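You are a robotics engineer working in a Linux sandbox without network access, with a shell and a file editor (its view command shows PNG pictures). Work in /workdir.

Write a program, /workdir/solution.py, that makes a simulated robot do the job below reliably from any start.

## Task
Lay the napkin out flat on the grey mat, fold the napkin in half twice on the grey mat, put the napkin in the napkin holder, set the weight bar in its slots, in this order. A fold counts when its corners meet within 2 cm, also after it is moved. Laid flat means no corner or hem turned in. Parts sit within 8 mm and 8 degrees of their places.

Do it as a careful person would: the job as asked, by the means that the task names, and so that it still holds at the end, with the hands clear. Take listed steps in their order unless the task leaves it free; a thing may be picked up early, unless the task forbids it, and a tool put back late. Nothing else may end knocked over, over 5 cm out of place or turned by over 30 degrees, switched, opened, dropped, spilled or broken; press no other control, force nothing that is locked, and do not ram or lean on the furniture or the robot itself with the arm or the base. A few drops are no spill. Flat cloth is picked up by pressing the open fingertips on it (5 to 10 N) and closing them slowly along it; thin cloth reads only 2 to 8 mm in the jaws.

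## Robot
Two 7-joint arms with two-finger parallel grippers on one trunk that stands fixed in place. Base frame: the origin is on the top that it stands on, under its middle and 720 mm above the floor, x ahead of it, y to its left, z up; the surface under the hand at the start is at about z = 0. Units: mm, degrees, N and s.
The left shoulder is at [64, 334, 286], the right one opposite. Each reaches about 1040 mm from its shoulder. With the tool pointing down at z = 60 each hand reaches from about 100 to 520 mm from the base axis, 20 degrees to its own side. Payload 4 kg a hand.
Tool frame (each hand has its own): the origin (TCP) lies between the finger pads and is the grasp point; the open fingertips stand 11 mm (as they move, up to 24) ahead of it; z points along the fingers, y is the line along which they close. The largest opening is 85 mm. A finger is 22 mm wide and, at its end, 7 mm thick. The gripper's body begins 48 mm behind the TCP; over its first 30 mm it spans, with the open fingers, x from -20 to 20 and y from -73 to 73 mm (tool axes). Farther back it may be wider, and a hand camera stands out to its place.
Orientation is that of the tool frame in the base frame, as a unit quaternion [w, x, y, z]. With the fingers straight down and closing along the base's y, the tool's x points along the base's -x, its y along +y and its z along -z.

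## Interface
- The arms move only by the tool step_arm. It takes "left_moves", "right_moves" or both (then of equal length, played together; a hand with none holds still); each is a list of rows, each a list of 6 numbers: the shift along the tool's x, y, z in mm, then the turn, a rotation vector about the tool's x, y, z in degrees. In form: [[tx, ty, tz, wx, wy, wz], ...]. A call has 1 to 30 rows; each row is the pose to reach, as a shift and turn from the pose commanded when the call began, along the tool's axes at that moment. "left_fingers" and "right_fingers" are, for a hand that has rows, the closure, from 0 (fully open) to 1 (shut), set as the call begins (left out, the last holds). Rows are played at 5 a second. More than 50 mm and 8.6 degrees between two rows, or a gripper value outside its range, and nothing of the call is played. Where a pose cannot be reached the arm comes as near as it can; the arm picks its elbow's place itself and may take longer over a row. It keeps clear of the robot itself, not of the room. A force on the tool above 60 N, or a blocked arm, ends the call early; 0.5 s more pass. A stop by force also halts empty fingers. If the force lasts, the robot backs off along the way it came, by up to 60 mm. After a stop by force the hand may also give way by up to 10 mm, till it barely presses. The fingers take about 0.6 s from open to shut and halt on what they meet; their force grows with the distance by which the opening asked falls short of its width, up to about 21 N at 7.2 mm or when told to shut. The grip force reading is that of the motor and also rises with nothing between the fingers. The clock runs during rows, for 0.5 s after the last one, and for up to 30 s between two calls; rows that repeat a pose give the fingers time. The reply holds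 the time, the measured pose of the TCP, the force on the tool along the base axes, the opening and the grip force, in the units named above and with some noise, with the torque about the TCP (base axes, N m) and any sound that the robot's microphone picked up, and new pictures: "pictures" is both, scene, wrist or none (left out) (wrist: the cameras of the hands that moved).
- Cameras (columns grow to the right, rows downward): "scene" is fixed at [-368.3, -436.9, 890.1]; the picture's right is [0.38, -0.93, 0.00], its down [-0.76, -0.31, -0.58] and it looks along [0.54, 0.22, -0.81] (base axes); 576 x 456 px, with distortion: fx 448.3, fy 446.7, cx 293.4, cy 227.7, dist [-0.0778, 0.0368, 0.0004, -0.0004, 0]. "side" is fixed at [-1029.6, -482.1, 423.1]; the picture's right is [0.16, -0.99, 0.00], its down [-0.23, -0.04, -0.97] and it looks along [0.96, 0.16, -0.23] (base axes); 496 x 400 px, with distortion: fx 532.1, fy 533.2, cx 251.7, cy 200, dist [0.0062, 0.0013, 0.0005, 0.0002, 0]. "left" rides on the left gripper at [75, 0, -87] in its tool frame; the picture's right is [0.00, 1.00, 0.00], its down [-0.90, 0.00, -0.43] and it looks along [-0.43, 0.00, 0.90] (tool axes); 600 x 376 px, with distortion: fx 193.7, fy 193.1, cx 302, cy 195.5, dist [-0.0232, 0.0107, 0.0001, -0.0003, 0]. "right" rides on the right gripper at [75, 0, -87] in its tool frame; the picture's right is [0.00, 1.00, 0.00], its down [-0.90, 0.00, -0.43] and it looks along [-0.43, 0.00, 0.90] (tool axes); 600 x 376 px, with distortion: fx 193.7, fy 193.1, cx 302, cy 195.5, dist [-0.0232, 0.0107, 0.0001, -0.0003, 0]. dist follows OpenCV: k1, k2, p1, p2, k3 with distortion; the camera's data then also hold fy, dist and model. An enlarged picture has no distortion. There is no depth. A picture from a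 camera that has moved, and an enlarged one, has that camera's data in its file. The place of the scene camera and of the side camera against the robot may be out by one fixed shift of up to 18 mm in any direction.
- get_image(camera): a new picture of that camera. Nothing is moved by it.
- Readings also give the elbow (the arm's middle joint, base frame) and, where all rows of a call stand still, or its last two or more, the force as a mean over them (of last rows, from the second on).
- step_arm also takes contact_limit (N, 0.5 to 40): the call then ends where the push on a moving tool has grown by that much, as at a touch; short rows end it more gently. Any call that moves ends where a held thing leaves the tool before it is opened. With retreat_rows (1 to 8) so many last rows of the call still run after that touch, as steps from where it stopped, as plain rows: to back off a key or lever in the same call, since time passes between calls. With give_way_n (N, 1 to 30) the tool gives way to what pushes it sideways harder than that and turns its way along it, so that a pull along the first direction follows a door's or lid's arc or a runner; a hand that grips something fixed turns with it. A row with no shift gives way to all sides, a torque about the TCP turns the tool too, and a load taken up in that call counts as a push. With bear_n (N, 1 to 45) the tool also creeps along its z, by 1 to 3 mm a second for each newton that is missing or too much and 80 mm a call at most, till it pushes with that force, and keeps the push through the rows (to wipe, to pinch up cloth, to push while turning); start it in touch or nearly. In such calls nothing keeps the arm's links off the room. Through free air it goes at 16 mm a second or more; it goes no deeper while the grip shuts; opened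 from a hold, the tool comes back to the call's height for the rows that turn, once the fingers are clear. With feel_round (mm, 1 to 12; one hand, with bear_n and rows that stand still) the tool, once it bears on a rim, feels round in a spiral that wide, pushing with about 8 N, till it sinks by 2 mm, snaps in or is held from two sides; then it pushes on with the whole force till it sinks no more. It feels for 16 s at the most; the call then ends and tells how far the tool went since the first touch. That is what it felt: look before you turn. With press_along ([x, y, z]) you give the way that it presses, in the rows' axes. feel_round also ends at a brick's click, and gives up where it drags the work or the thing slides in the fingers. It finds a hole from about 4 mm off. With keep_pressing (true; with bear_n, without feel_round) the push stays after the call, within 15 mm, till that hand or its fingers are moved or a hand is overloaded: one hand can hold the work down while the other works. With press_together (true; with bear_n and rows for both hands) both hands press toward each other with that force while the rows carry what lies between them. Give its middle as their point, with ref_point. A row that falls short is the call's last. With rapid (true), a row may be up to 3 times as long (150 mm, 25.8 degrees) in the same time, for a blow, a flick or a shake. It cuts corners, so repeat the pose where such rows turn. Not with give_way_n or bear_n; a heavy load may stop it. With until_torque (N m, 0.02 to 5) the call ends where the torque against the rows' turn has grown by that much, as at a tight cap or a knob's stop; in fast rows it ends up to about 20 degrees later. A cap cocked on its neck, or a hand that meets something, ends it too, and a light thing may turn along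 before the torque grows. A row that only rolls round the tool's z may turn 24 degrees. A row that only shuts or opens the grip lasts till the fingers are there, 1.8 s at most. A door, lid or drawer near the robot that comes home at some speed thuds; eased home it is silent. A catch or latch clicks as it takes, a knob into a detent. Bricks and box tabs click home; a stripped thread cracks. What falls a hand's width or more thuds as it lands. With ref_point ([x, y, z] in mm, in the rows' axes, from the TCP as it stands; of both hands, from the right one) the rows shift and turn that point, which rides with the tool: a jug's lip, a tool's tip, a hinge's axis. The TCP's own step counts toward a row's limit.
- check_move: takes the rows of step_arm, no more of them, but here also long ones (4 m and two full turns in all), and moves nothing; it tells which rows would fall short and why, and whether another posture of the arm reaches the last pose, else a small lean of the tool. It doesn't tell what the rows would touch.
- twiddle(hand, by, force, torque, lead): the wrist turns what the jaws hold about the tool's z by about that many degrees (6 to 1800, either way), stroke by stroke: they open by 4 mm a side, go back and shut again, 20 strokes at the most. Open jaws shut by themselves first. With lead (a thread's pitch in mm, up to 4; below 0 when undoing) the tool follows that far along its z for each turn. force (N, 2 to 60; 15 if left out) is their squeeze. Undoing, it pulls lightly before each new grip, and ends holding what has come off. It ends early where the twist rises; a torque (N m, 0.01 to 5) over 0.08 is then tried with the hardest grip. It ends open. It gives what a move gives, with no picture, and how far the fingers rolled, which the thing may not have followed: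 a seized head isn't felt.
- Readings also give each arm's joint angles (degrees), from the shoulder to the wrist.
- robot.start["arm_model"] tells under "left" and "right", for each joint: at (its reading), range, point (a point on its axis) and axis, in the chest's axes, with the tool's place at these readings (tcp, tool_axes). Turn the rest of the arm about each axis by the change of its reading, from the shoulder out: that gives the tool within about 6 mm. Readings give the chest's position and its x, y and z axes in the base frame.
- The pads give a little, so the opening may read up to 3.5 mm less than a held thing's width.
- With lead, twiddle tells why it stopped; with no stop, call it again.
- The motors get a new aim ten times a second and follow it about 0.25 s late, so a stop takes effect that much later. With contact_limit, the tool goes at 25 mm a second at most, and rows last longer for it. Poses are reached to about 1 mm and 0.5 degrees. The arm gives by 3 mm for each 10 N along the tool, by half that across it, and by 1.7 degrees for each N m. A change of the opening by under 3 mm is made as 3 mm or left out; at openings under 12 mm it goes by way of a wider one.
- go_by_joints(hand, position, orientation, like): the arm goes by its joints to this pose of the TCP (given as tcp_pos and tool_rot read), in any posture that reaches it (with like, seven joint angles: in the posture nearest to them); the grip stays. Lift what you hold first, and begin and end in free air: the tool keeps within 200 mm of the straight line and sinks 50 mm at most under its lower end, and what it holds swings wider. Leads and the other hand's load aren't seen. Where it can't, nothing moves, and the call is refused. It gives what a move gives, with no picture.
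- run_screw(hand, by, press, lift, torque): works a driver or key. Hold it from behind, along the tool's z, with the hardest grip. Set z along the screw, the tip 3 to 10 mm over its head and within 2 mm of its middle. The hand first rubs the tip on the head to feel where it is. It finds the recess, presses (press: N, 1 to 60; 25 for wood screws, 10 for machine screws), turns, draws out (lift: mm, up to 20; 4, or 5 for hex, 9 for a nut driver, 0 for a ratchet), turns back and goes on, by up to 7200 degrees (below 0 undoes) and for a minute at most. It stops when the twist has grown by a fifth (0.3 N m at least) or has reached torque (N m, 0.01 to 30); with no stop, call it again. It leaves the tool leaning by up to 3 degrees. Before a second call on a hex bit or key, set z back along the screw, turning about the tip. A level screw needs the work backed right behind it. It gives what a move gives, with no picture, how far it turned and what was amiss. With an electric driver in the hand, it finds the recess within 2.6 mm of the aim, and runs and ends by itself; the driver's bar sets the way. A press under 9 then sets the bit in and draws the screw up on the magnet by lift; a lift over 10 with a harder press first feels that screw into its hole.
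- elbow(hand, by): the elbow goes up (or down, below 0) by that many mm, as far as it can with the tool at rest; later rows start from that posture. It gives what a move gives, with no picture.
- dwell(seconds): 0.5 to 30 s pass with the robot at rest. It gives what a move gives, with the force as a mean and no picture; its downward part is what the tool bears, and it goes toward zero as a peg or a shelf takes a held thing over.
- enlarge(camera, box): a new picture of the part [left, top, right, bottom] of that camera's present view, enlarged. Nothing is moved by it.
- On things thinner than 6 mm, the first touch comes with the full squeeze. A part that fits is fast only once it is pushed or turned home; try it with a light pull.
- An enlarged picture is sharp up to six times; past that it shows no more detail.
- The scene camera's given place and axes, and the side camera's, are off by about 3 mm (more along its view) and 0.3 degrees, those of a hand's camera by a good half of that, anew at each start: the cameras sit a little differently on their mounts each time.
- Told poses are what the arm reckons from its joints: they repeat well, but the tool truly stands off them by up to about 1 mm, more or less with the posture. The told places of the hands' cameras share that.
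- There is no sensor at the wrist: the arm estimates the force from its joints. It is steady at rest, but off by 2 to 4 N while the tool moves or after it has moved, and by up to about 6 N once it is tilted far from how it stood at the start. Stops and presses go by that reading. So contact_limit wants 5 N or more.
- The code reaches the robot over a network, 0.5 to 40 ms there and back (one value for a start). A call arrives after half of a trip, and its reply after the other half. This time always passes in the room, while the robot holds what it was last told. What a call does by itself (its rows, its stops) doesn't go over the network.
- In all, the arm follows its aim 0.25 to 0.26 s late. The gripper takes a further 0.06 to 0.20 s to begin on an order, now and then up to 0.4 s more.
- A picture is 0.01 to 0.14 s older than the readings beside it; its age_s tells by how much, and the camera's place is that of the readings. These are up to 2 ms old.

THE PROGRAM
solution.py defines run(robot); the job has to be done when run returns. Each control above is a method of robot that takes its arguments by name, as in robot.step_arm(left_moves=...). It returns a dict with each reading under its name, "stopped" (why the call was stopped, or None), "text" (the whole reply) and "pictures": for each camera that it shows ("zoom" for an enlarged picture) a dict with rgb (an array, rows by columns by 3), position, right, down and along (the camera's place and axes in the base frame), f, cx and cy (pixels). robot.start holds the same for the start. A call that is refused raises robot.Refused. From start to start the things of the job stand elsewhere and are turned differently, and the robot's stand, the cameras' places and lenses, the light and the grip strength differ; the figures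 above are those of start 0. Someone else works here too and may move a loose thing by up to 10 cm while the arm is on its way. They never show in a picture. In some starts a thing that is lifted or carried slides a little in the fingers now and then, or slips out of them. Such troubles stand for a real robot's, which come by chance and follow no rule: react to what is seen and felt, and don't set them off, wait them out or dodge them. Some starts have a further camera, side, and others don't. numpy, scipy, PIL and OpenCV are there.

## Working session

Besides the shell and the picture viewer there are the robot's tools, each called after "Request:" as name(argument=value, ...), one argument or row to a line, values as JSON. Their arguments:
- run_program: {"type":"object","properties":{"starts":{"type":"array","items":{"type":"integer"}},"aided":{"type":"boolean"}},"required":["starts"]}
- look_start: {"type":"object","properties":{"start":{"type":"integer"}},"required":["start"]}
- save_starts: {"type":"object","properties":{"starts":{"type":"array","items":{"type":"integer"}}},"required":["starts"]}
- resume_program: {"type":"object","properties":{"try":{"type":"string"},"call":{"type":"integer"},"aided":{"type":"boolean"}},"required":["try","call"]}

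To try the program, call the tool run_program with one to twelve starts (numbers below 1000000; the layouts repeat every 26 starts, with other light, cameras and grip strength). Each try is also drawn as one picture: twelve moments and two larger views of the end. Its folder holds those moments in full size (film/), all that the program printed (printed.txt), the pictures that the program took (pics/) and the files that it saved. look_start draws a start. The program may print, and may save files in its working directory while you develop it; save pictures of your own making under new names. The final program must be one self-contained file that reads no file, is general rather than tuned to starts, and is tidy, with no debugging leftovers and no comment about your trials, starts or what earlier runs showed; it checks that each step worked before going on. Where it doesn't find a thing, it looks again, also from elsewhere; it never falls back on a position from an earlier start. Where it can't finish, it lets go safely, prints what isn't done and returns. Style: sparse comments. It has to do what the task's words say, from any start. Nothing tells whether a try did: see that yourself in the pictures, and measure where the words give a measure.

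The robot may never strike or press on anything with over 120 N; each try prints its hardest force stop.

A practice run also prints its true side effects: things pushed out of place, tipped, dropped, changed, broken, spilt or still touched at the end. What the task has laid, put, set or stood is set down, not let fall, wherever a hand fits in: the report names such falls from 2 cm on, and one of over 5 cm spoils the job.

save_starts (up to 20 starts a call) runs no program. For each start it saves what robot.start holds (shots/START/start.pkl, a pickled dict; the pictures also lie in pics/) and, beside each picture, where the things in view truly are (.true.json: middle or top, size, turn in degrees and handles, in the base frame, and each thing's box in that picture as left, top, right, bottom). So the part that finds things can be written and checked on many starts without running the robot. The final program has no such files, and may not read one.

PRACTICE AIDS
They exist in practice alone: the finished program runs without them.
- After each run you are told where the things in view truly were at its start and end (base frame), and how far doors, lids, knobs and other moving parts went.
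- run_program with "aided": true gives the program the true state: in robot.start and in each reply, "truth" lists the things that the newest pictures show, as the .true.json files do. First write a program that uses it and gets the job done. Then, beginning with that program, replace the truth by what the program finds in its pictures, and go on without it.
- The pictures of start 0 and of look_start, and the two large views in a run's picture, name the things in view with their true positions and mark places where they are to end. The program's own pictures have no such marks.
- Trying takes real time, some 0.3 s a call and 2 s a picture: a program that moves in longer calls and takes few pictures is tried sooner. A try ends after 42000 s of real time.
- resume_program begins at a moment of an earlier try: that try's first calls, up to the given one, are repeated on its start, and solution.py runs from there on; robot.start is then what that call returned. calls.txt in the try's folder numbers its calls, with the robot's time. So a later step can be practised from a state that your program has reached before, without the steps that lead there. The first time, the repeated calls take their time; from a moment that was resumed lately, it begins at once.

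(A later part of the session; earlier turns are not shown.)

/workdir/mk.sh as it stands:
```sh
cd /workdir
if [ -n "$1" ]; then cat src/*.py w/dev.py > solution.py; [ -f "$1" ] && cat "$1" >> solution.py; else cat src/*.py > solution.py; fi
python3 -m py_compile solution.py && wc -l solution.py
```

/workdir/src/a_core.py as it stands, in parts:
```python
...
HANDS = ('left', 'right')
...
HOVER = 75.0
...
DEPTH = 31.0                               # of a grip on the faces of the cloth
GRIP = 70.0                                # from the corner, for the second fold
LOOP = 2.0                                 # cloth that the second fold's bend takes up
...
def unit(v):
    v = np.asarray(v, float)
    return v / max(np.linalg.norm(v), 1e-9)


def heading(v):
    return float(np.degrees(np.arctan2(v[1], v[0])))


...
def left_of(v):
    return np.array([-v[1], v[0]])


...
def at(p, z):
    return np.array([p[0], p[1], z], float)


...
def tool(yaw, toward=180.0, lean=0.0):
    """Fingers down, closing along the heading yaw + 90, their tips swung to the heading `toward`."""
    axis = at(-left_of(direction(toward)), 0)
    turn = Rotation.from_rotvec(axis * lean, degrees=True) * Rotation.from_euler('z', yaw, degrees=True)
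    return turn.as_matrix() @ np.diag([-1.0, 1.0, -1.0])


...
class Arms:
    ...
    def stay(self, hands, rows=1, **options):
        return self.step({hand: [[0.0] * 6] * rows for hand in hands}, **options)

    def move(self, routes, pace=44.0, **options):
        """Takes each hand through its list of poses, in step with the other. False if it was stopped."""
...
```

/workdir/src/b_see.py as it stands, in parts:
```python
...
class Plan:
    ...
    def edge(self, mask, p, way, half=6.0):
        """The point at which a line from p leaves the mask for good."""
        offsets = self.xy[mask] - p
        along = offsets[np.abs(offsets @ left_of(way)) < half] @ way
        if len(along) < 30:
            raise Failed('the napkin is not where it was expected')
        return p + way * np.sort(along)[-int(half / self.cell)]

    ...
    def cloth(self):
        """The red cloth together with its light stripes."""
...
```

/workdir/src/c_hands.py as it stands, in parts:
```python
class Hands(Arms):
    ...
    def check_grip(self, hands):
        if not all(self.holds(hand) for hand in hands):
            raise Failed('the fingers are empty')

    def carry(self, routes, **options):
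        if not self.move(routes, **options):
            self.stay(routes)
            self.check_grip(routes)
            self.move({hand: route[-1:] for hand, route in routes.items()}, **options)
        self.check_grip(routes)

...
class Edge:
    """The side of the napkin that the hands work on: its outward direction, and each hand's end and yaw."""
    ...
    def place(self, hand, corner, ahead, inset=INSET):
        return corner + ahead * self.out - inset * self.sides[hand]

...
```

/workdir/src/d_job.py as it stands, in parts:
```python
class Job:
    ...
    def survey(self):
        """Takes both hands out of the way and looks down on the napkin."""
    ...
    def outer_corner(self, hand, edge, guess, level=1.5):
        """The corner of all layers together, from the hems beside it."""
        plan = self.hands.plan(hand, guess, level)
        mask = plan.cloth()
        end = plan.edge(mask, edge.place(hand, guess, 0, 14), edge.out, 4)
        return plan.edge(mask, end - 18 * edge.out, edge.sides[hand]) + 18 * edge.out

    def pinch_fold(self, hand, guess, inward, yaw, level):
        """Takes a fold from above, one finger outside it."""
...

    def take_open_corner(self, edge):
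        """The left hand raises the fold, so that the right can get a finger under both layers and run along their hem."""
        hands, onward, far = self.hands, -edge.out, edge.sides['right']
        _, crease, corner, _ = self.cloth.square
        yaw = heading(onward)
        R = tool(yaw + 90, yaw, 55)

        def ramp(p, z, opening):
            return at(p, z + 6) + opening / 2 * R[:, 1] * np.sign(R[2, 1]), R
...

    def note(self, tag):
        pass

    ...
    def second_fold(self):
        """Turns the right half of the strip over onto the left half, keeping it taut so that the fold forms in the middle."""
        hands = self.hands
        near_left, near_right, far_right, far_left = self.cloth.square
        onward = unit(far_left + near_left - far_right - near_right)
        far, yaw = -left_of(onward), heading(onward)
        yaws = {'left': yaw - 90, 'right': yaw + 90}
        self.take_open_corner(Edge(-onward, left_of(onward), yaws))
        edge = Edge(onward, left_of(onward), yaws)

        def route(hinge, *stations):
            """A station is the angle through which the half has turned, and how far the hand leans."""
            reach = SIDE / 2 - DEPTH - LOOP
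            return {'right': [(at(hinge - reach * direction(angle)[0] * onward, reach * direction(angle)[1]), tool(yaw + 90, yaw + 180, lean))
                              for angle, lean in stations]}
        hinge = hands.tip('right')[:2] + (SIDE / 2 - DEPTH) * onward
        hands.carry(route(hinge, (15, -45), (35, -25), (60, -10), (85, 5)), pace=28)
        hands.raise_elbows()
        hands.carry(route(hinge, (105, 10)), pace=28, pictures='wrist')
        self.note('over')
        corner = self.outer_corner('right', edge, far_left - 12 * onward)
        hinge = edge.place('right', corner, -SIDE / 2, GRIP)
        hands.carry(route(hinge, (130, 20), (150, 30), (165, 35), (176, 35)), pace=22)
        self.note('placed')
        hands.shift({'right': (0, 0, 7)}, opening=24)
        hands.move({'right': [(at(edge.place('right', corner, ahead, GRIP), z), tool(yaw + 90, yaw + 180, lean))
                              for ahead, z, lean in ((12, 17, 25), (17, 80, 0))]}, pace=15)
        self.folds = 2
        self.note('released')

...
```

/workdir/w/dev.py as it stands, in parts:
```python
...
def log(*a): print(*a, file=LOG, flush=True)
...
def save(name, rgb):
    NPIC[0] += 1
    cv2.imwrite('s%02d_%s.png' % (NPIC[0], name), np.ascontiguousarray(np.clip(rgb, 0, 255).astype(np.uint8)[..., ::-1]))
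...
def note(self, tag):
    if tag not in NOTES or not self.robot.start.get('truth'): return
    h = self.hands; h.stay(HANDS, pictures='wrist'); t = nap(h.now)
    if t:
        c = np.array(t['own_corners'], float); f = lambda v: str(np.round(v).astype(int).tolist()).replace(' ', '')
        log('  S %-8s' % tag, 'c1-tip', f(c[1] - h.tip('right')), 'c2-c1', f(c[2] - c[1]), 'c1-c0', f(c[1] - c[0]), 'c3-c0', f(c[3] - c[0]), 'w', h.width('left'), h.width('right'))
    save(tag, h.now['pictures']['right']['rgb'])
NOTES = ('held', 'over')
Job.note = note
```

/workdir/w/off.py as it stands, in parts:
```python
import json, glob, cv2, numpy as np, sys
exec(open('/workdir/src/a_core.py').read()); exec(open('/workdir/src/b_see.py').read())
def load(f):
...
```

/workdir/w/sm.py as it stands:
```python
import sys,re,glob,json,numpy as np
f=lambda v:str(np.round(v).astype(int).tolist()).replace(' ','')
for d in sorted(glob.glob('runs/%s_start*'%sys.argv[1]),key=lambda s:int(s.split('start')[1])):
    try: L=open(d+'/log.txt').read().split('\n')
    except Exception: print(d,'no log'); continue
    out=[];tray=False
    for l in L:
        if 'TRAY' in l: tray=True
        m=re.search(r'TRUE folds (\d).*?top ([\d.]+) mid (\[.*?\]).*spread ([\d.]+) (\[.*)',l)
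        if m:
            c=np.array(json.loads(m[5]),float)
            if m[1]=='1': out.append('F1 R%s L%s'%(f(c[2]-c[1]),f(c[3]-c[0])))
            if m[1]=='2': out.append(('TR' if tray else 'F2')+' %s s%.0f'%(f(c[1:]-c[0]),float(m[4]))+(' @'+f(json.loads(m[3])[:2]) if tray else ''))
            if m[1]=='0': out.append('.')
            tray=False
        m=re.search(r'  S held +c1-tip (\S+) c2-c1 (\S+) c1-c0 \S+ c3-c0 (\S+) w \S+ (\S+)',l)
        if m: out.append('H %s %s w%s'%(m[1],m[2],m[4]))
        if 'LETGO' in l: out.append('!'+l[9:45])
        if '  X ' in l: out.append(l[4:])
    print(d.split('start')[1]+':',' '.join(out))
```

Request:
run_program(
  starts=[0,2,3,4,5,6,8,9,10,11,12,14],
  aided=true,
)

```text
start 0: the program ran to its end; ended at 232 s after 124 calls; force stops 0; side effects: none; picture: runs/148_start0/film.png
truly, at the start (base frame, mm): napkin middle [184.0, -89.0, 10.0], its own corners [[99.0, 96.0, 8.0], [20.0, -163.0, 1.0], [156.0, -241.0, 4.0], [326.0, 29.0, 2.0]], 57% lying open; grey mat top [182.0, -180.0, 0.0], turned -90.0 degrees; napkin holder top [100.0, -580.0, 4.0], turned -90.0 degrees; weight bar middle [299.0, -519.0, 17.0], turned -112.0 degrees
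truly, at the end (base frame, mm): napkin middle [102.0, -583.0, 8.0], its own corners [[190.0, -661.0, 5.0], [181.0, -671.0, 10.0], [211.0, -664.0, 15.0], [193.0, -672.0, 5.0]], 27% lying open; grey mat top [182.0, -180.0, 0.0], turned -90.0 degrees; napkin holder top [100.0, -580.0, 4.0], turned -90.0 degrees; weight bar middle [100.0, -580.0, 35.0], turned -90.0 degrees; napkin holder middle [100.0, -580.0, 21.0], turned -90.0 degrees

start 2: the program ran to its end; ended at 219 s after 116 calls; force stops 0; side effects: none; picture: runs/148_start2/film.png
truly, at the start (base frame, mm): napkin middle [209.0, -63.0, 10.0], its own corners [[65.0, 79.0, 1.0], [72.0, -196.0, 1.0], [211.0, -198.0, 12.0], [352.0, 112.0, 24.0]], 56% lying open; grey mat top [182.0, -180.0, 0.0], turned -90.0 degrees; napkin holder top [100.0, -580.0, 4.0], turned -90.0 degrees; weight bar middle [273.0, -563.0, 17.0], turned -83.0 degrees; napkin holder middle [100.0, -580.0, 21.0], turned -90.0 degrees
truly, at the end (base frame, mm): napkin middle [104.0, -587.0, 8.0], its own corners [[190.0, -665.0, 5.0], [178.0, -677.0, 10.0], [208.0, -673.0, 12.0], [193.0, -675.0, 5.0]], 26% lying open; grey mat top [182.0, -180.0, 0.0], turned -90.0 degrees; napkin holder top [100.0, -580.0, 4.0], turned -90.0 degrees; weight bar middle [99.0, -580.0, 35.0], turned -90.0 degrees; napkin holder middle [100.0, -580.0, 21.0], turned -90.0 degrees

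start 3: the program ran to its end; ended at 225 s after 116 calls; force stops 0; side effects: none; picture: runs/148_start3/film.png
truly, at the start (base frame, mm): napkin middle [221.0, -142.0, 11.0], its own corners [[81.0, -4.0, 1.0], [103.0, -277.0, 1.0], [221.0, -274.0, 2.0], [278.0, 8.0, 2.0]], 53% lying open; napkin holder top [100.0, -580.0, 4.0], turned -90.0 degrees; weight bar middle [293.0, -529.0, 17.0], turned -82.0 degrees
truly, at the end (base frame, mm): napkin middle [91.0, -583.0, 8.0], its own corners [[182.0, -664.0, 5.0], [170.0, -675.0, 11.0], [182.0, -672.0, 10.0], [183.0, -677.0, 5.0]], 27% lying open; grey mat top [182.0, -180.0, 0.0], turned -90.0 degrees; napkin holder top [100.0, -580.0, 4.0], turned -90.0 degrees; weight bar middle [99.0, -581.0, 35.0], turned -90.0 degrees; napkin holder middle [100.0, -580.0, 21.0], turned -90.0 degrees

start 4: the program ran to its end; ended at 243 s after 126 calls; force stops 0; side effects: none; picture: runs/148_start4/film.png
truly, at the start (base frame, mm): napkin middle [215.0, -120.0, 10.0], its own corners [[74.0, 35.0, 1.0], [73.0, -244.0, 1.0], [212.0, -250.0, 13.0], [299.0, 17.0, 2.0]], 57% lying open; grey mat top [182.0, -180.0, 0.0], turned -90.0 degrees; napkin holder top [100.0, -580.0, 4.0], turned -90.0 degrees; weight bar middle [283.0, -641.0, 17.0], turned 79.0 degrees; napkin holder middle [100.0, -580.0, 21.0], turned -90.0 degrees
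truly, at the end (base frame, mm): napkin middle [93.0, -580.0, 8.0], its own corners [[183.0, -664.0, 5.0], [174.0, -668.0, 9.0], [191.0, -671.0, 9.0], [185.0, -669.0, 6.0]], 27% lying open; grey mat top [182.0, -180.0, 0.0], turned -90.0 degrees; napkin holder top [100.0, -580.0, 4.0], turned -90.0 degrees; weight bar middle [99.0, -582.0, 35.0], turned 90.0 degrees; napkin holder middle [100.0, -580.0, 21.0], turned -90.0 degrees
the fingers are empty

start 5: the program ran to its end; ended at 180 s after 92 calls; force stops 0; side effects: none; picture: runs/148_start5/film.png
truly, at the start (base frame, mm): napkin middle [235.0, -65.0, 12.0], its own corners [[85.0, 71.0, 14.0], [97.0, -201.0, 1.0], [256.0, -192.0, 2.0], [367.0, 108.0, 3.0]], 56% lying open; grey mat top [182.0, -130.0, 0.0], turned -90.0 degrees; napkin holder top [100.0, -530.0, 4.0], turned -90.0 degrees; weight bar middle [296.0, -474.0, 17.0], turned -77.0 degrees; napkin holder middle [100.0, -530.0, 21.0], turned -90.0 degrees
truly, at the end (base frame, mm): napkin middle [322.0, -35.0, 5.0], its own corners [[404.0, 74.0, 1.0], [452.0, -130.0, 1.0], [362.0, 99.0, 20.0], [401.0, 82.0, 2.0]], 34% lying open; grey mat top [182.0, -130.0, 0.0], turned -90.0 degrees; napkin holder top [100.0, -530.0, 4.0], turned -90.0 degrees; weight bar middle [291.0, -420.0, 17.0], turned -78.0 degrees; napkin holder middle [100.0, -530.0, 21.0], turned -90.0 degrees

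start 6: the program ran to its end; ended at 183 s after 95 calls; force stops 0; side effects: none; picture: runs/148_start6/film.png
truly, at the start (base frame, mm): napkin middle [223.0, -140.0, 10.0], its own corners [[77.0, 4.0, 1.0], [87.0, -268.0, 1.0], [228.0, -286.0, 1.0], [293.0, 24.0, 1.0]], 55% lying open; grey mat top [182.0, -180.0, 0.0], turned -90.0 degrees; napkin holder top [100.0, -580.0, 4.0], turned -90.0 degrees; weight bar middle [298.0, -495.0, 17.0], turned -94.0 degrees
truly, at the end (base frame, mm): napkin middle [328.0, -10.0, 5.0], its own corners [[413.0, 74.0, 1.0], [415.0, 72.0, 3.0], [399.0, 90.0, 9.0], [423.0, 76.0, 1.0]], 27% lying open; grey mat top [182.0, -180.0, 0.0], turned -90.0 degrees; napkin holder top [100.0, -580.0, 4.0], turned -90.0 degrees; weight bar middle [298.0, -495.0, 17.0], turned -94.0 degrees; napkin holder middle [100.0, -580.0, 21.0], turned -90.0 degrees

start 8: the program ran to its end; ended at 250 s after 129 calls; force stops 0; side effects: none; picture: runs/148_start8/film.png
truly, at the start (base frame, mm): napkin middle [208.0, -118.0, 11.0], its own corners [[108.0, 52.0, 1.0], [57.0, -217.0, 1.0], [187.0, -249.0, 6.0], [298.0, 14.0, 1.0]], 52% lying open; grey mat top [182.0, -180.0, 0.0], turned -90.0 degrees; napkin holder top [100.0, -580.0, 4.0], turned -90.0 degrees; weight bar middle [275.0, -477.0, 17.0], turned -91.0 degrees; napkin holder middle [100.0, -580.0, 21.0], turned -90.0 degrees
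truly, at the end (base frame, mm): napkin middle [89.0, -587.0, 9.0], its own corners [[173.0, -681.0, 5.0], [166.0, -667.0, 10.0], [184.0, -659.0, 11.0], [178.0, -684.0, 5.0]], 25% lying open; grey mat top [182.0, -180.0, 0.0], turned -90.0 degrees; napkin holder top [100.0, -580.0, 4.0], turned -90.0 degrees; weight bar middle [271.0, -428.0, 17.0], turned -91.0 degrees; napkin holder middle [100.0, -580.0, 21.0], turned -90.0 degrees; fittings case leaflet middle [404.0, -480.0, -172.0], turned -90.0 degrees
the fingers are empty
the fingers are empty
the fingers are empty

start 9: the program ran to its end; ended at 236 s after 119 calls; force stops 0; side effects: none; picture: runs/148_start9/film.png
truly, at the start (base frame, mm): napkin middle [263.0, -126.0, 12.0], its own corners [[169.0, 49.0, 1.0], [106.0, -214.0, 1.0], [229.0, -245.0, 19.0], [394.0, 11.0, 32.0]], 51% lying open; grey mat top [182.0, -180.0, 0.0], turned -90.0 degrees; napkin holder top [100.0, -580.0, 4.0], turned -90.0 degrees; weight bar middle [274.0, -534.0, 17.0], turned -89.0 degrees; napkin holder middle [100.0, -580.0, 21.0], turned -90.0 degrees
truly, at the end (base frame, mm): napkin middle [104.0, -582.0, 8.0], its own corners [[180.0, -671.0, 5.0], [173.0, -678.0, 8.0], [210.0, -673.0, 10.0], [186.0, -682.0, 5.0]], 28% lying open; grey mat top [182.0, -180.0, 0.0], turned -90.0 degrees; napkin holder top [100.0, -580.0, 4.0], turned -90.0 degrees; weight bar middle [100.0, -579.0, 35.0], turned -90.0 degrees; napkin holder middle [100.0, -580.0, 21.0], turned -90.0 degrees

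start 10: the program ran to its end; ended at 133 s after 65 calls; force stops 0; side effects: none; picture: runs/148_start10/film.png
truly, at the start (base frame, mm): napkin middle [213.0, -107.0, 10.0], its own corners [[58.0, 20.0, 1.0], [100.0, -248.0, 1.0], [217.0, -226.0, 25.0], [264.0, 46.0, 2.0]], 54% lying open; grey mat top [182.0, -180.0, 0.0], turned -90.0 degrees; napkin holder top [100.0, -580.0, 4.0], turned -90.0 degrees; weight bar middle [275.0, -670.0, 17.0], turned 80.0 degrees; napkin holder middle [100.0, -580.0, 21.0], turned -90.0 degrees
truly, at the end (base frame, mm): napkin middle [323.0, -106.0, 2.0], its own corners [[406.0, 77.0, 1.0], [409.0, -297.0, 5.0], [429.0, -268.0, 1.0], [398.0, 95.0, 1.0]], 51% lying open; grey mat top [182.0, -180.0, 0.0], turned -90.0 degrees; napkin holder top [100.0, -580.0, 4.0], turned -90.0 degrees; weight bar middle [275.0, -670.0, 17.0], turned 80.0 degrees; napkin holder middle [100.0, -580.0, 21.0], turned -90.0 degrees

start 11: the program ran to its end; ended at 246 s after 130 calls; force stops 0; side effects: none; picture: runs/148_start11/film.png
truly, at the start (base frame, mm): napkin middle [199.0, -152.0, 10.0], its own corners [[139.0, 38.0, 1.0], [30.0, -213.0, 1.0], [144.0, -271.0, 18.0], [402.0, -52.0, 21.0]], 54% lying open; grey mat top [182.0, -180.0, 0.0], turned -90.0 degrees; napkin holder top [100.0, -580.0, 4.0], turned -90.0 degrees; weight bar middle [298.0, -572.0, 17.0], turned -77.0 degrees
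truly, at the end (base frame, mm): napkin middle [99.0, -582.0, 8.0], its own corners [[186.0, -661.0, 5.0], [181.0, -665.0, 7.0], [207.0, -655.0, 10.0], [185.0, -670.0, 5.0]], 26% lying open; grey mat top [182.0, -180.0, 0.0], turned -90.0 degrees; napkin holder top [100.0, -580.0, 4.0], turned -90.0 degrees; weight bar middle [100.0, -579.0, 35.0], turned -90.0 degrees; napkin holder middle [100.0, -580.0, 21.0], turned -90.0 degrees
the fingers are empty

start 12: the program ran to its end; ended at 180 s after 94 calls; force stops 0; side effects: none; picture: runs/148_start12/film.png
truly, at the start (base frame, mm): napkin middle [193.0, -150.0, 11.0], its own corners [[129.0, 37.0, 1.0], [25.0, -216.0, 1.0], [153.0, -303.0, 2.0], [294.0, -48.0, 3.0]], 53% lying open; grey mat top [182.0, -180.0, 0.0], turned -90.0 degrees; napkin holder top [100.0, -580.0, 4.0], turned -90.0 degrees; weight bar middle [278.0, -510.0, 17.0], turned 93.0 degrees; napkin holder middle [100.0, -580.0, 21.0], turned -90.0 degrees
truly, at the end (base frame, mm): napkin middle [321.0, -10.0, 5.0], its own corners [[408.0, 72.0, 1.0], [410.0, 74.0, 2.0], [377.0, 89.0, 12.0], [410.0, 81.0, 1.0]], 27% lying open; grey mat top [182.0, -180.0, 0.0], turned -90.0 degrees; napkin holder top [100.0, -580.0, 4.0], turned -90.0 degrees; weight bar middle [278.0, -510.0, 17.0], turned 93.0 degrees; napkin holder middle [100.0, -580.0, 21.0], turned -90.0 degrees

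start 14: the program ran to its end; ended at 188 s after 96 calls; force stops 0; side effects: none; picture: runs/148_start14/film.png
truly, at the start (base frame, mm): napkin middle [218.0, -121.0, 11.0], its own corners [[155.0, 64.0, 1.0], [55.0, -190.0, 1.0], [170.0, -231.0, 19.0], [315.0, -20.0, 4.0]], 52% lying open; grey mat top [182.0, -180.0, 0.0], turned -90.0 degrees; napkin holder top [100.0, -580.0, 4.0], turned -90.0 degrees; weight bar middle [280.0, -570.0, 17.0], turned -98.0 degrees; napkin holder middle [100.0, -580.0, 21.0], turned -90.0 degrees
truly, at the end (base frame, mm): napkin middle [333.0, -5.0, 5.0], its own corners [[424.0, 66.0, 1.0], [346.0, 34.0, 10.0], [416.0, 95.0, 12.0], [419.0, 80.0, 1.0]], 27% lying open; grey mat top [182.0, -180.0, 0.0], turned -90.0 degrees; napkin holder top [100.0, -580.0, 4.0], turned -90.0 degrees; weight bar middle [280.0, -570.0, 17.0], turned -98.0 degrees; napkin holder middle [100.0, -580.0, 21.0], turned -90.0 degrees
```

```bash
cd /workdir && python3 w/sm.py 148; grep -h SHEAR runs/148_start{0,2,3,4,5,6,8,9,10,11,12,14}/log.txt | awk '{printf "%s ", $2} NR%3==0{print ""}' | head -14
```

```text
0: . . . . . F1 R[9,5,-1] L[8,1,-3] H [60,-29,-4] [4,0,1] w2.1 F2 [[10,-6,7],[0,17,12],[11,0,0]] s26 TR [[-9,-10,5],[21,-3,10],[3,-11,0]] s31 @[102,-583]
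2: . . . . . F1 R[10,5,-3] L[5,2,-1] H [62,-29,-3] [5,2,0] w2.0 F2 [[9,-2,3],[1,19,5],[7,3,1]] s23 TR [[-12,-12,5],[18,-8,7],[3,-10,0]] s30 @[104,-587]
3: . . . . . F1 R[8,5,4] L[10,2,-3] H [62,-27,-4] [4,-1,3] w2.0 F2 [[12,-2,8],[9,8,8],[12,2,0]] s15 TR [[-12,-11,6],[0,-8,5],[1,-13,0]] s17 @[91,-583]
4: . . . . . F1 R[14,8,-5] L[2,6,0] H [62,-29,-3] [4,2,-2] w2.0 F2 [[4,5,4],[1,15,4],[4,6,0]] s16 TR [[-9,-4,4],[8,-7,4],[2,-5,1]] s17 @[93,-580] !the fingers are empty TR [[-9,-4,4],[8,-7,4],[2,-5,1]] s17 @[93,-580]
5: . . . . . F1 R[17,12,-5] L[-3,11,1] H [68,-32,-3] [-18,-11,-5] w1.5 F2 [[48,-204,0],[-42,25,19],[-3,8,1]] s247
6: . . . . . F1 R[12,6,-4] L[9,4,-1] H [67,-30,-6] [3,0,-1] w2.0 F2 [[2,-2,2],[-14,16,8],[10,2,0]] s29
8: . . . . . F1 R[10,11,0] L[1,7,0] H [65,-31,-2] [4,4,2] w2.1 F2 [[-2,1,2],[-32,11,6],[1,6,0]] s34 TR [[-7,14,5],[11,22,6],[5,-3,0]] s26 @[89,-587] !the fingers are empty TR [[-7,14,5],[11,22,6],[5,-3,0]] s26 @[89,-587] !the fingers are empty TR [[-7,14,5],[11,22,6],[5,-3,0]] s26 @[89,-587] !the fingers are empty
9: . . . . . F1 R[11,5,-3] L[6,7,-2] H [59,-28,-4] [3,0,1] w1.9 F2 [[7,4,1],[-8,27,9],[9,6,0]] s30 TR [[-7,-7,3],[30,-2,5],[6,-11,0]] s37 @[104,-582]
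10: . . . . . F1 R[20,29,-4] L[-8,18,0]
11: . . . . . !the fingers are empty . F1 R[2,4,0] L[8,-5,-3] H [59,-30,-6] [-6,5,2] w2.1 F2 [[3,1,0],[-24,15,10],[8,-4,-2]] s39 TR [[-5,-4,2],[22,6,5],[-1,-9,0]] s29 @[99,-582]
12: . . . . . F1 R[17,12,-5] L[2,11,0] H [67,-28,-6] [3,2,-1] w2.0 F2 [[2,2,1],[-31,17,11],[2,9,0]] s38
14: . . . . . F1 R[13,17,-4] L[-7,16,1] H [60,-47,-4] [7,9,-2] w2.1 F2 [[-78,-32,9],[-8,29,11],[-5,14,0]] s93
6.5 -7.0 -7.4 
4.5 -8.5 -8.5 
3.1 -9.9 -9.0 
3.5 -8.0 -8.0 
4.6 -4.5 -6.0 
5.5 -9.0 -8.0 
7.1 -10.4 -8.9 
5.5 -7.5 -8.5 
3.5 -8.9 -9.0 
6.0 -9.4 -9.0 
-5.5 8.6 -7.9 
-7.5 5.0 -12.4 
-11.0 
```

```bash
cd /workdir && ls runs/148_start12/ | head -40; fs=""; for s in 3 9 12 11; do fs="$fs $(ls runs/148_start$s/s*held.png | tail -1) $(ls runs/148_start$s/s*over.png | tail -1)"; done; W=600 H=376 python3 w/mont.py w/m0.png 2 $fs; cat w/mont.py
```

```text
calls.txt
film
film.png
log.txt
pics
printed.txt
s01_survey.png
s02_survey.png
s03_corner.png
s04_corner.png
s05_survey.png
s06_survey.png
s07_survey.png
s08_corner.png
s09_corner.png
s10_corner.png
s11_corner.png
s12_corner.png
s13_corner.png
s14_survey.png
s15_held.png
s16_over.png
s17_survey.png
solution.py
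import sys, cv2, numpy as np, os
out, cols, files = sys.argv[1], int(sys.argv[2]), sys.argv[3:]
W = int(os.environ.get('W', 600)); H = int(os.environ.get('H', 400))
ims = []
for f in files:
    im = cv2.imread(f); s = min(W / im.shape[1], H / im.shape[0])
    im = cv2.resize(im, None, fx=s, fy=s, interpolation=cv2.INTER_AREA if s < 1 else cv2.INTER_CUBIC)
    c = np.zeros((H, W, 3), np.uint8); c[:im.shape[0], :im.shape[1]] = im[:H, :W]
    lab = os.path.basename(f)[:-4]
    if os.environ.get('D'): lab = f.split('/')[1] + ' ' + lab
    cv2.putText(c, lab, (4, 14), 0, 0.5, (0, 0, 0), 3); cv2.putText(c, lab, (4, 14), 0, 0.5, (0, 255, 255), 1)
    ims.append(c)
while len(ims) % cols: ims.append(ims[0] * 0)
cv2.imwrite(out, np.vstack([np.hstack(ims[i:i + cols]) for i in range(0, len(ims), cols)]))
```

View /workdir/w/m0.png

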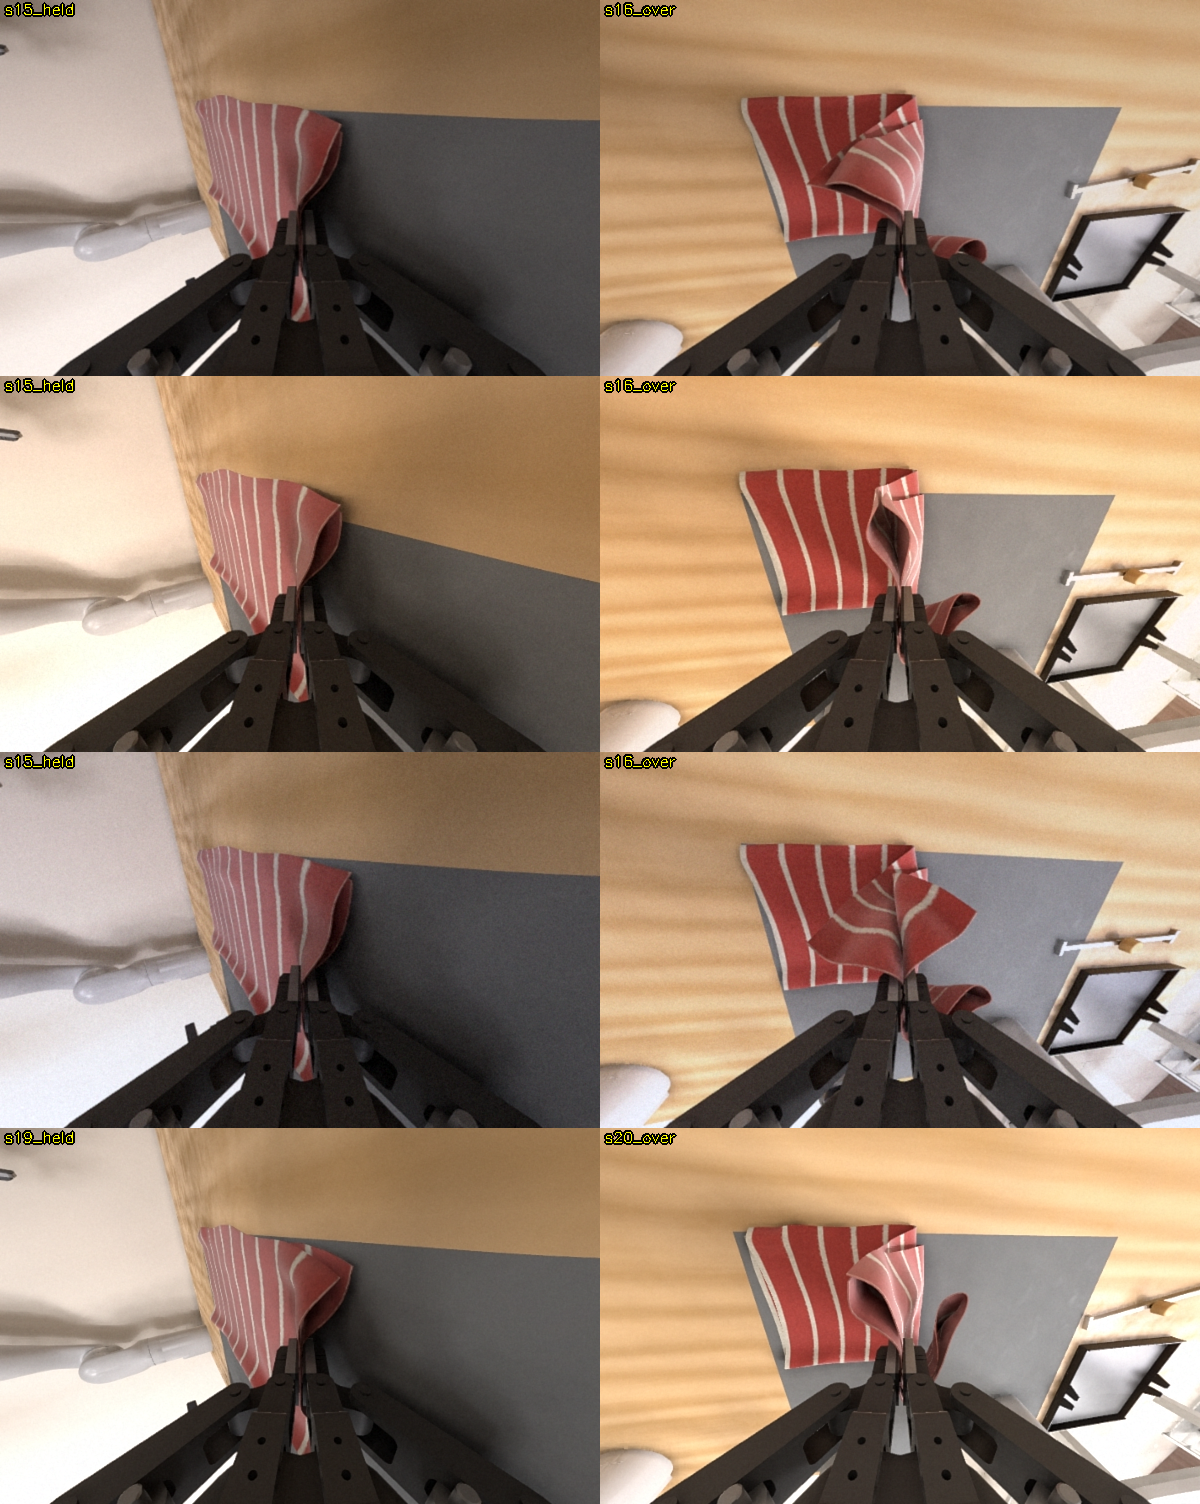

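```bash
cd /workdir && fs=""; for s in 0 2 3 4 6 8 9 11 12; do f=$(ls runs/148_start$s/s*survey.png | tail -1); python3 -c "
import cv2,sys
im=cv2.imread('$f'); cv2.imwrite('w/t$s.png', im[170:370,70:290])"; fs="$fs w/t$s.png"; done; W=330 H=300 python3 w/mont.py w/m0.png 3 $fs; for s in 2 10 14; do echo; awk '/ORDER/{p=1} p&&/SEEN/{exit} p' runs/148_start$s/log.txt | grep -E "CORNER|first_fold" | cut -c1-190 | sed -E 's/ r[0-9]+ / /; s/F\[[-0-9,]*\] //g' | head -12 | tail -10; done
```

```text
first_fold:11    t107.0 l[425,73,372] w1.6 r[424,-287,372] w1.6 | [[455,79,28],[451,-296,28],[424,-292,371],[425,77,371]] 0.13 386.0
first_fold:15    t110.6 l[160,73,140] w1.6 r[160,-290,139] w1.6 | [[401,77,4],[396,-299,9],[160,-296,139],[160,77,139]] 0.67 154.0
first_fold:6     t112.3 l[279,74,109] w1.6 r[280,-288,110] w1.6 | [[401,77,5],[396,-299,9],[280,-294,109],[280,79,109]] 0.51 124.0
   CORNER [398.  81.] ([399.4, 75.8], 178, -94)
   CORNER [ 398. -295.] ([399.3, -300.3], 87, 180)
first_fold:3     t113.4 l[322,75,62] w1.6 r[320,-287,61] w1.6 | [[401,77,5],[396,-299,9],[321,-293,60],[322,79,61]] 0.51 76.0
   CORNER [399.  76.] ([398.9, 76.0], 180, -93)
   CORNER [ 399. -300.] ([397.7, -300.9], 85, 179)
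first_fold:3     t114.8 l[361,74,39] w1.6 r[373,-288,39] w1.6 | [[401,77,5],[397,-299,9],[373,-294,39],[361,78,39]] 0.48 54.0
first_fold:1     t116.1 l[361,74,40] w50.4 r[373,-288,39] w50.4 | [[402,77,1],[399,-299,4],[409,-294,1],[400,80,3]] 0.52 16.0

first_fold:11    t111.2 l[428,73,373] w1.6 r[427,-288,372] w1.6 | [[458,75,30],[453,-299,29],[427,-291,372],[436,73,361]] 0.1 385.0
first_fold:15    t114.7 l[163,73,140] w1.6 r[164,-287,140] w1.6 | [[405,75,6],[405,-298,9],[164,-289,139],[169,74,125]] 0.66 152.0
first_fold:6     t116.4 l[283,73,109] w1.6 r[283,-287,110] w1.6 | [[405,75,6],[405,-298,9],[284,-290,109],[291,74,97]] 0.52 123.0
   CORNER [401.  81.] ([409.1, 75.4], -180, -93)
   CORNER [ 401. -295.] ([410.8, -299.7], 90, -179)
first_fold:4     t117.8 l[331,74,61] w1.6 r[334,-287,61] w1.6 | [[405,75,6],[405,-298,9],[334,-289,61],[339,75,48]] 0.51 75.0
   CORNER [409.  75.] ([408.6, 76.1], -178, -93)
   CORNER [ 411. -300.] ([408.9, -300.2], 86, 180)
first_fold:3     t119.0 l[371,74,40] w1.6 r[384,-287,39] w1.6 | [[405,75,6],[407,-298,9],[384,-290,39],[379,75,27]] 0.47 52.0
first_fold:1     t120.2 l[371,76,39] w50.0 r[383,-288,40] w50.0 | [[407,76,1],[409,-297,6],[429,-268,1],[397,89,1]] 0.51 16.0

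first_fold:11    t116.5 l[426,74,373] w2.1 r[427,-287,372] w2.1 | [[412,73,27],[404,-299,29],[427,-293,371],[426,76,371]] 0.11 384.0
first_fold:15    t120.1 l[161,72,140] w2.1 r[163,-287,139] w2.1 | [[422,69,10],[418,-299,9],[163,-292,139],[160,75,139]] 0.68 151.0
first_fold:6     t122.5 l[281,74,111] w2.1 r[282,-289,109] w2.1 | [[422,69,10],[418,-299,9],[282,-294,109],[281,77,109]] 0.53 122.0
   CORNER [400.  82.] ([426.1, 69.7], 174, -96)
   CORNER [ 400. -296.] ([418.0, -300.1], 89, 179)
first_fold:4     t124.1 l[349,73,61] w2.1 r[340,-290,62] w2.1 | [[422,69,10],[418,-299,9],[339,-296,62],[348,75,59]] 0.51 75.0
   CORNER [426.  70.] ([425.5, 70.8], 177, -94)
   CORNER [ 418. -300.] ([417.3, -300.3], 85, -180)
first_fold:3     t125.3 l[388,72,39] w2.1 r[393,-290,39] w2.1 | [[422,69,10],[421,-300,8],[392,-296,38],[388,74,37]] 0.46 51.0
first_fold:1     t126.8 l[388,73,39] w50.4 r[392,-290,39] w50.4 | [[424,70,1],[422,-300,5],[436,-283,1],[415,85,4]] 0.51 16.0
```

View /workdir/w/m0.png

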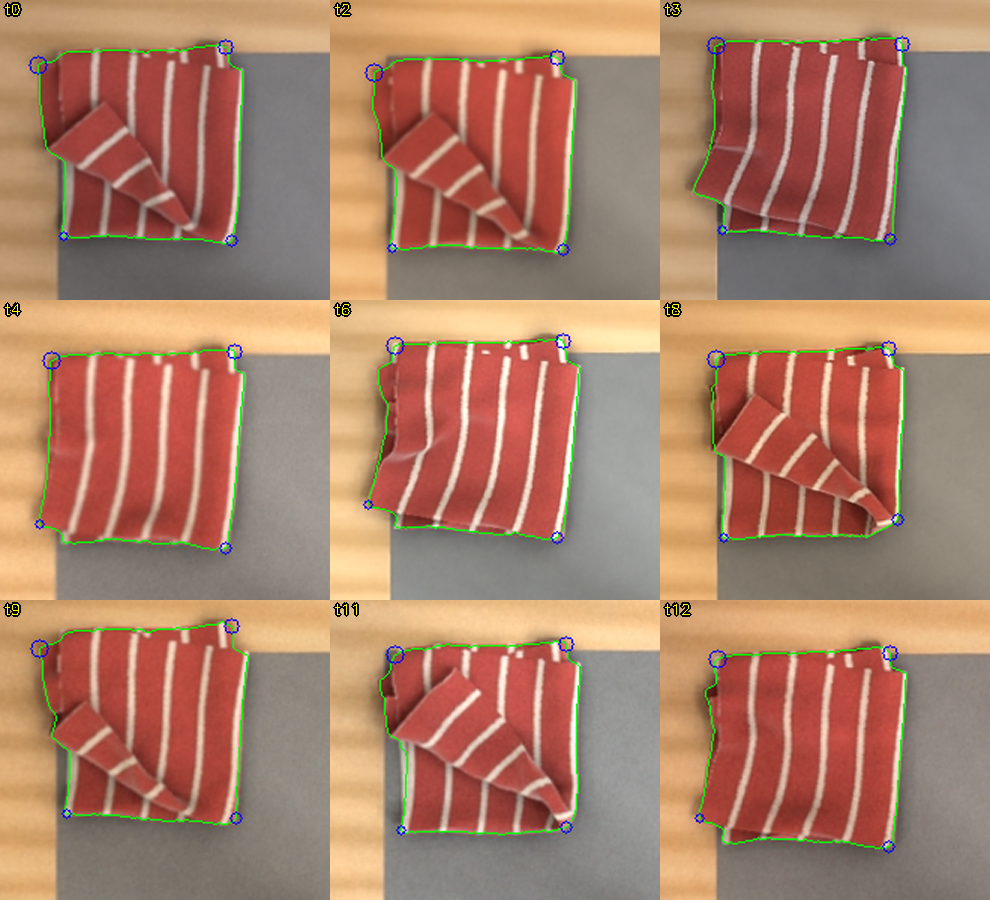

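```bash
cd /workdir
cp src/d_job.py w/d_job_onehand.py
python3 - <<'E'
import re
s=open('src/d_job.py').read()
a=s.index("    def take_open_corner"); b=s.index("    def note(")
s=s[:a]+'''    def take_short_hem(self, edge):
        """Gets both ends of the strip's right hem between the pads. The hands raise it for one another."""
        hands, onward, far = self.hands, -edge.out, edge.sides['right']
        _, crease, corner, _ = self.cloth.square
        yaw = heading(onward)
        R = tool(yaw + 90, yaw, 55)

        def ramp(p, z, opening):
            return at(p, z + 6) + opening / 2 * R[:, 1] * np.sign(R[2, 1]), R
        hands.move({'left': [((330, -100, 120), tool(90))], 'right': [((420, -400, 150), tool(135))]}, opening=70)
        hands.move({'left': [(at(crease + 70 * onward + 6 * far, HOVER), tool(yaw))],
                    'right': [ramp(crease + 75 * far - 70 * onward, 30, 64)]}, pictures='wrist', opening=64)
        grip = self.pinch_fold('left', crease + 50 * onward, far, yaw, 5.0)
        start = grip + 30 * far + ((crease - grip) @ onward + DEPTH) * onward
        hands.carry({'left': [(at(grip, 30), tool(yaw)), (at(grip + 3 * far, 50), tool(yaw, yaw + 180, 18))]}, pace=15)
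        hands.move({'right': [ramp(start - 52 * onward, 3, 64)]}, pace=25)
        hands.move({'right': [ramp(start - 7 * onward, 3, 64)]}, pace=15)
        hands.move({'right': [ramp(start + 30 * far, 2, 44)], 'left': [(at(grip, 28), tool(yaw, yaw + 180, 10))]},
                   opening={'left': 0, 'right': 44}, pace=15)
        hands.move({'right': [ramp(start + 36 * far, 3, 24)], 'left': [(at(grip - 4 * far, 12), tool(yaw))]}, opening={'left': 0, 'right': 24})
        middle = start + 36 * far
        hands.move({'right': [ramp(middle, 3, 0)]}, opening=0)
        hands.stay(['left'], 1, opening=40)
        hands.check_grip(['right'])
        self.note('first')
        turned = Rotation.from_rotvec(at(onward, 0) * self.roll, degrees=True).as_matrix() @ tool(yaw + 90, yaw, self.lean)
        post = middle - 58 * far + self.on * onward
        hands.move({'left': [(at(grip, 70), tool(yaw)), (at(post + 50 * onward, 110), tool(yaw - 90))]}, opening=56)
        hands.carry({'right': [(at(middle + self.on * onward, self.high), turned)]}, pace=15)
        hands.move({'left': [(at(post - 6 * onward, 110), tool(yaw - 90))]})
        self.note('offered')
        hands.move({'left': [(at(post - 6 * onward, self.high + 2), tool(yaw - 90))]}, pace=20)
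        self.note('around')
        hands.stay(['left'], 1, opening=0)
        hands.check_grip(['left'])
        self.note('taken')
        hands.carry({'left': [(at(post - self.on * onward, 18), tool(yaw - 90, yaw, 12))], 'right': [ramp(middle, 6, 0)]}, pace=15)
        hands.move({'right': [ramp(middle, 3, 14)]}, opening=14, pictures='wrist')
        end = edge.place('right', self.outer_corner('right', edge, corner, 3.0), -DEPTH, GRIP - 3)
        self.note('narrow')
        hands.move({'right': [ramp(end, 2, 14)]}, pace=12)
        hands.move({'right': [ramp(end, 3, 0)]}, opening=0)
        self.note('held')
        hands.check_grip(HANDS)

'''+s[b:]
s=s.replace("self.take_open_corner(","self.take_short_hem(")
open('src/d_job.py','w').write(s)
s=open('src/a_core.py').read()
s=s.replace("GRIP = 70.0","GRIP = 16.0")
open('src/a_core.py','w').write(s)
s=open('w/dev.py').read()
s=s.replace("    save(tag, h.now['pictures']['right']['rgb'])\n","""    for hand in NOTE_HANDS: save(tag + hand[0], h.now['pictures'][hand]['rgb'][70:340, 120:480])
NOTE_HANDS = HANDS
""")
open('w/dev.py','w').write(s)
E
cat > w/e11.py <<'E'
NOTES = ('first', 'offered', 'around', 'taken', 'narrow', 'held', 'over', 'placed', 'released')
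def run(robot):
    job = Job(robot); job.folds = 1
    job.roll, job.lean, job.on, job.high = 15, 25, 14, 45
    job.survey()
    near_left, near_right, far_right, far_left = job.cloth.square
    onward = unit(far_left + near_left - far_right - near_right); yaw = heading(onward)
    try: job.take_short_hem(Edge(-onward, left_of(onward), {'left': yaw - 90, 'right': yaw + 90}))
    except Failed as e: log('  S FAILED', e); return
E
sh mk.sh w/e11.py; cat sh2.sh callat.sh
```

```text
1097 solution.py
R=$(ls -d runs/* | tail -1); sed -n '/S held/,$p' $R/log.txt | grep "  S \|STOP\|TEXT\|second_fold\|settle\|TRUE\|TRAY" | sed 's/ t[0-9.]* r[0-9]* l[^r]*/ /' | cut -c1-160;  W=400 H=330 python3 w/mont.py w/m0.png 4 $(ls $R/s*_tips.png | tail -3 | head -2) $(ls $R/s*survey.png | tail -1) $(ls $R/s*tray.png 2>/dev/null | tail -1)
# usage: callat.sh RUN REGEX : call number of the last step before the first log line that matches
cd /workdir; t=$(awk -v r="$2" '$0 ~ r {print t; exit} / t[0-9]+\.[0-9] r/ {match($0,/ t[0-9]+\.[0-9]/); t=substr($0,RSTART+2,RLENGTH-2)}' runs/$1/log.txt); grep " $t s" runs/$1/calls.txt | head -1
```

Request:
resume_program(
  try="133_start4",
  call=64,
  aided=true,
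)

```text
start 4: the program ran to its end; ended at 170 s after 32 calls; force stops 0; side effects: nh napkin is still touched; picture: runs/149_start4/film.png
truly, at the start (base frame, mm): napkin middle [215.0, -120.0, 10.0], its own corners [[74.0, 35.0, 1.0], [73.0, -244.0, 1.0], [212.0, -250.0, 13.0], [299.0, 17.0, 2.0]], 57% lying open; grey mat top [182.0, -180.0, 0.0], turned -90.0 degrees; napkin holder top [100.0, -580.0, 4.0], turned -90.0 degrees; weight bar middle [283.0, -641.0, 17.0], turned 79.0 degrees; napkin holder middle [100.0, -580.0, 21.0], turned -90.0 degrees
truly, at the end (base frame, mm): napkin middle [313.0, -120.0, 4.0], its own corners [[399.0, 66.0, 4.0], [400.0, -298.0, 26.0], [399.0, -299.0, 28.0], [404.0, 66.0, 2.0]], 49% lying open; grey mat top [182.0, -180.0, 0.0], turned -90.0 degrees; napkin holder top [100.0, -580.0, 4.0], turned -90.0 degrees; weight bar middle [283.0, -641.0, 17.0], turned 79.0 degrees; fittings case leaflet middle [404.0, -480.0, -172.0], turned -90.0 degrees; napkin holder middle [100.0, -580.0, 21.0], turned -90.0 degrees
```

```bash
cd /workdir && cat > sh1.sh <<'E'
R=$(ls -d runs/* | tail -1); grep "  S \|STOP\|TEXT\|TRUE\|TRAY" $R/log.txt | sed 's/ t[0-9.]* r[0-9]* / /' | cut -c1-150; fs=""; for k in "$@"; do fs="$fs $(ls $R/s*_$k.png | tail -1)"; done; W=360 H=270 python3 w/mont.py w/m0.png 4 $fs
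E
sh sh1.sh firstl offeredl aroundl takenl offeredr takenr narrowr heldr; grep "take_short" runs/149*/log.txt | sed 's/ r[0-9]* / /; s/|.*//' | tail -14
```

```text
   TRUE folds 1 open 0.52 top 16.0 mid [321.0, -112.0, 2.0] d03 8 d12 8 spread 376.0 [[400,77,5],[410,-297,3],[417,-294,1],[407,79,2]]
  S first    c1-tip [90,-27,-8] c2-c1 [5,1,0] c1-c0 [-8,-375,-4] c3-c0 [6,1,-3] w 40.0 2.0
  S offered  c1-tip [82,-39,-25] c2-c1 [5,2,0] c1-c0 [-16,-374,16] c3-c0 [6,0,-2] w 56.0 2.0
  S around   c1-tip [82,-39,-25] c2-c1 [5,2,0] c1-c0 [-16,-374,16] c3-c0 [6,0,-2] w 56.0 2.0
  S taken    c1-tip [82,-41,-23] c2-c1 [4,1,-1] c1-c0 [-16,-373,18] c3-c0 [5,0,-2] w 12.0 2.0
  S narrow   c1-tip [88,-32,-12] c2-c1 [3,1,0] c1-c0 [-7,-375,-3] c3-c0 [5,0,-2] w 12.0 14.0
  S held     c1-tip [16,-26,17] c2-c1 [-1,-1,2] c1-c0 [1,-364,22] c3-c0 [5,0,-2] w 12.0 2.0
take_short_:4    t145.8 l[239,-259,43] F[-1,0,-1] w2.0 r[266,-268,35] F[1,1,-1] w64.4 
take_short_:3    t146.9 l[237,-262,28] F[0,0,-1] w2.0 r[298,-266,26] F[-1,2,-1] w44.4 
take_short_:2    t147.9 l[233,-260,12] F[-1,1,0] w2.0 r[302,-273,19] F[2,3,0] w24.4 
take_short_:1    t149.1 l[233,-260,13] F[-1,1,0] w2.0 r[303,-278,9] F[1,1,0] w2.0 
take_short_:1    t150.2 l[233,-260,13] F[-1,1,0] w40.0 r[303,-278,9] F[1,1,0] w2.0 
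take_short_:14   t154.3 l[244,-216,110] F[-1,0,-1] w56.0 r[303,-278,9] F[1,1,0] w2.0 
take_short_:5    t155.8 l[244,-216,109] F[-1,0,-1] w56.0 r[303,-265,45] F[0,-1,-2] w2.0 
take_short_:2    t156.8 l[244,-272,110] F[-1,0,-1] w56.0 r[303,-265,45] F[0,-1,-2] w2.0 
take_short_:4    t158.9 l[245,-273,46] F[-1,0,0] w56.0 r[303,-265,45] F[0,-1,-2] w2.0 
take_short_:1    t161.2 l[245,-272,47] F[-1,0,0] w12.0 r[303,-265,45] F[-1,-1,-2] w2.0 
take_short_:5    t163.6 l[242,-280,15] F[-4,-4,-1] w12.0 r[303,-278,14] F[4,4,3] w2.0 
take_short_:1    t164.9 l[245,-280,17] F[-1,0,-1] w12.0 r[304,-277,13] F[0,0,-3] w14.0 
take_short_:7    t167.7 l[245,-280,18] F[-1,0,-1] w12.0 r[384,-268,14] F[-1,1,-1] w14.0 
take_short_:1    t169.0 l[245,-280,18] F[-1,0,-1] w12.0 r[384,-272,9] F[0,4,0] w2.0 
```

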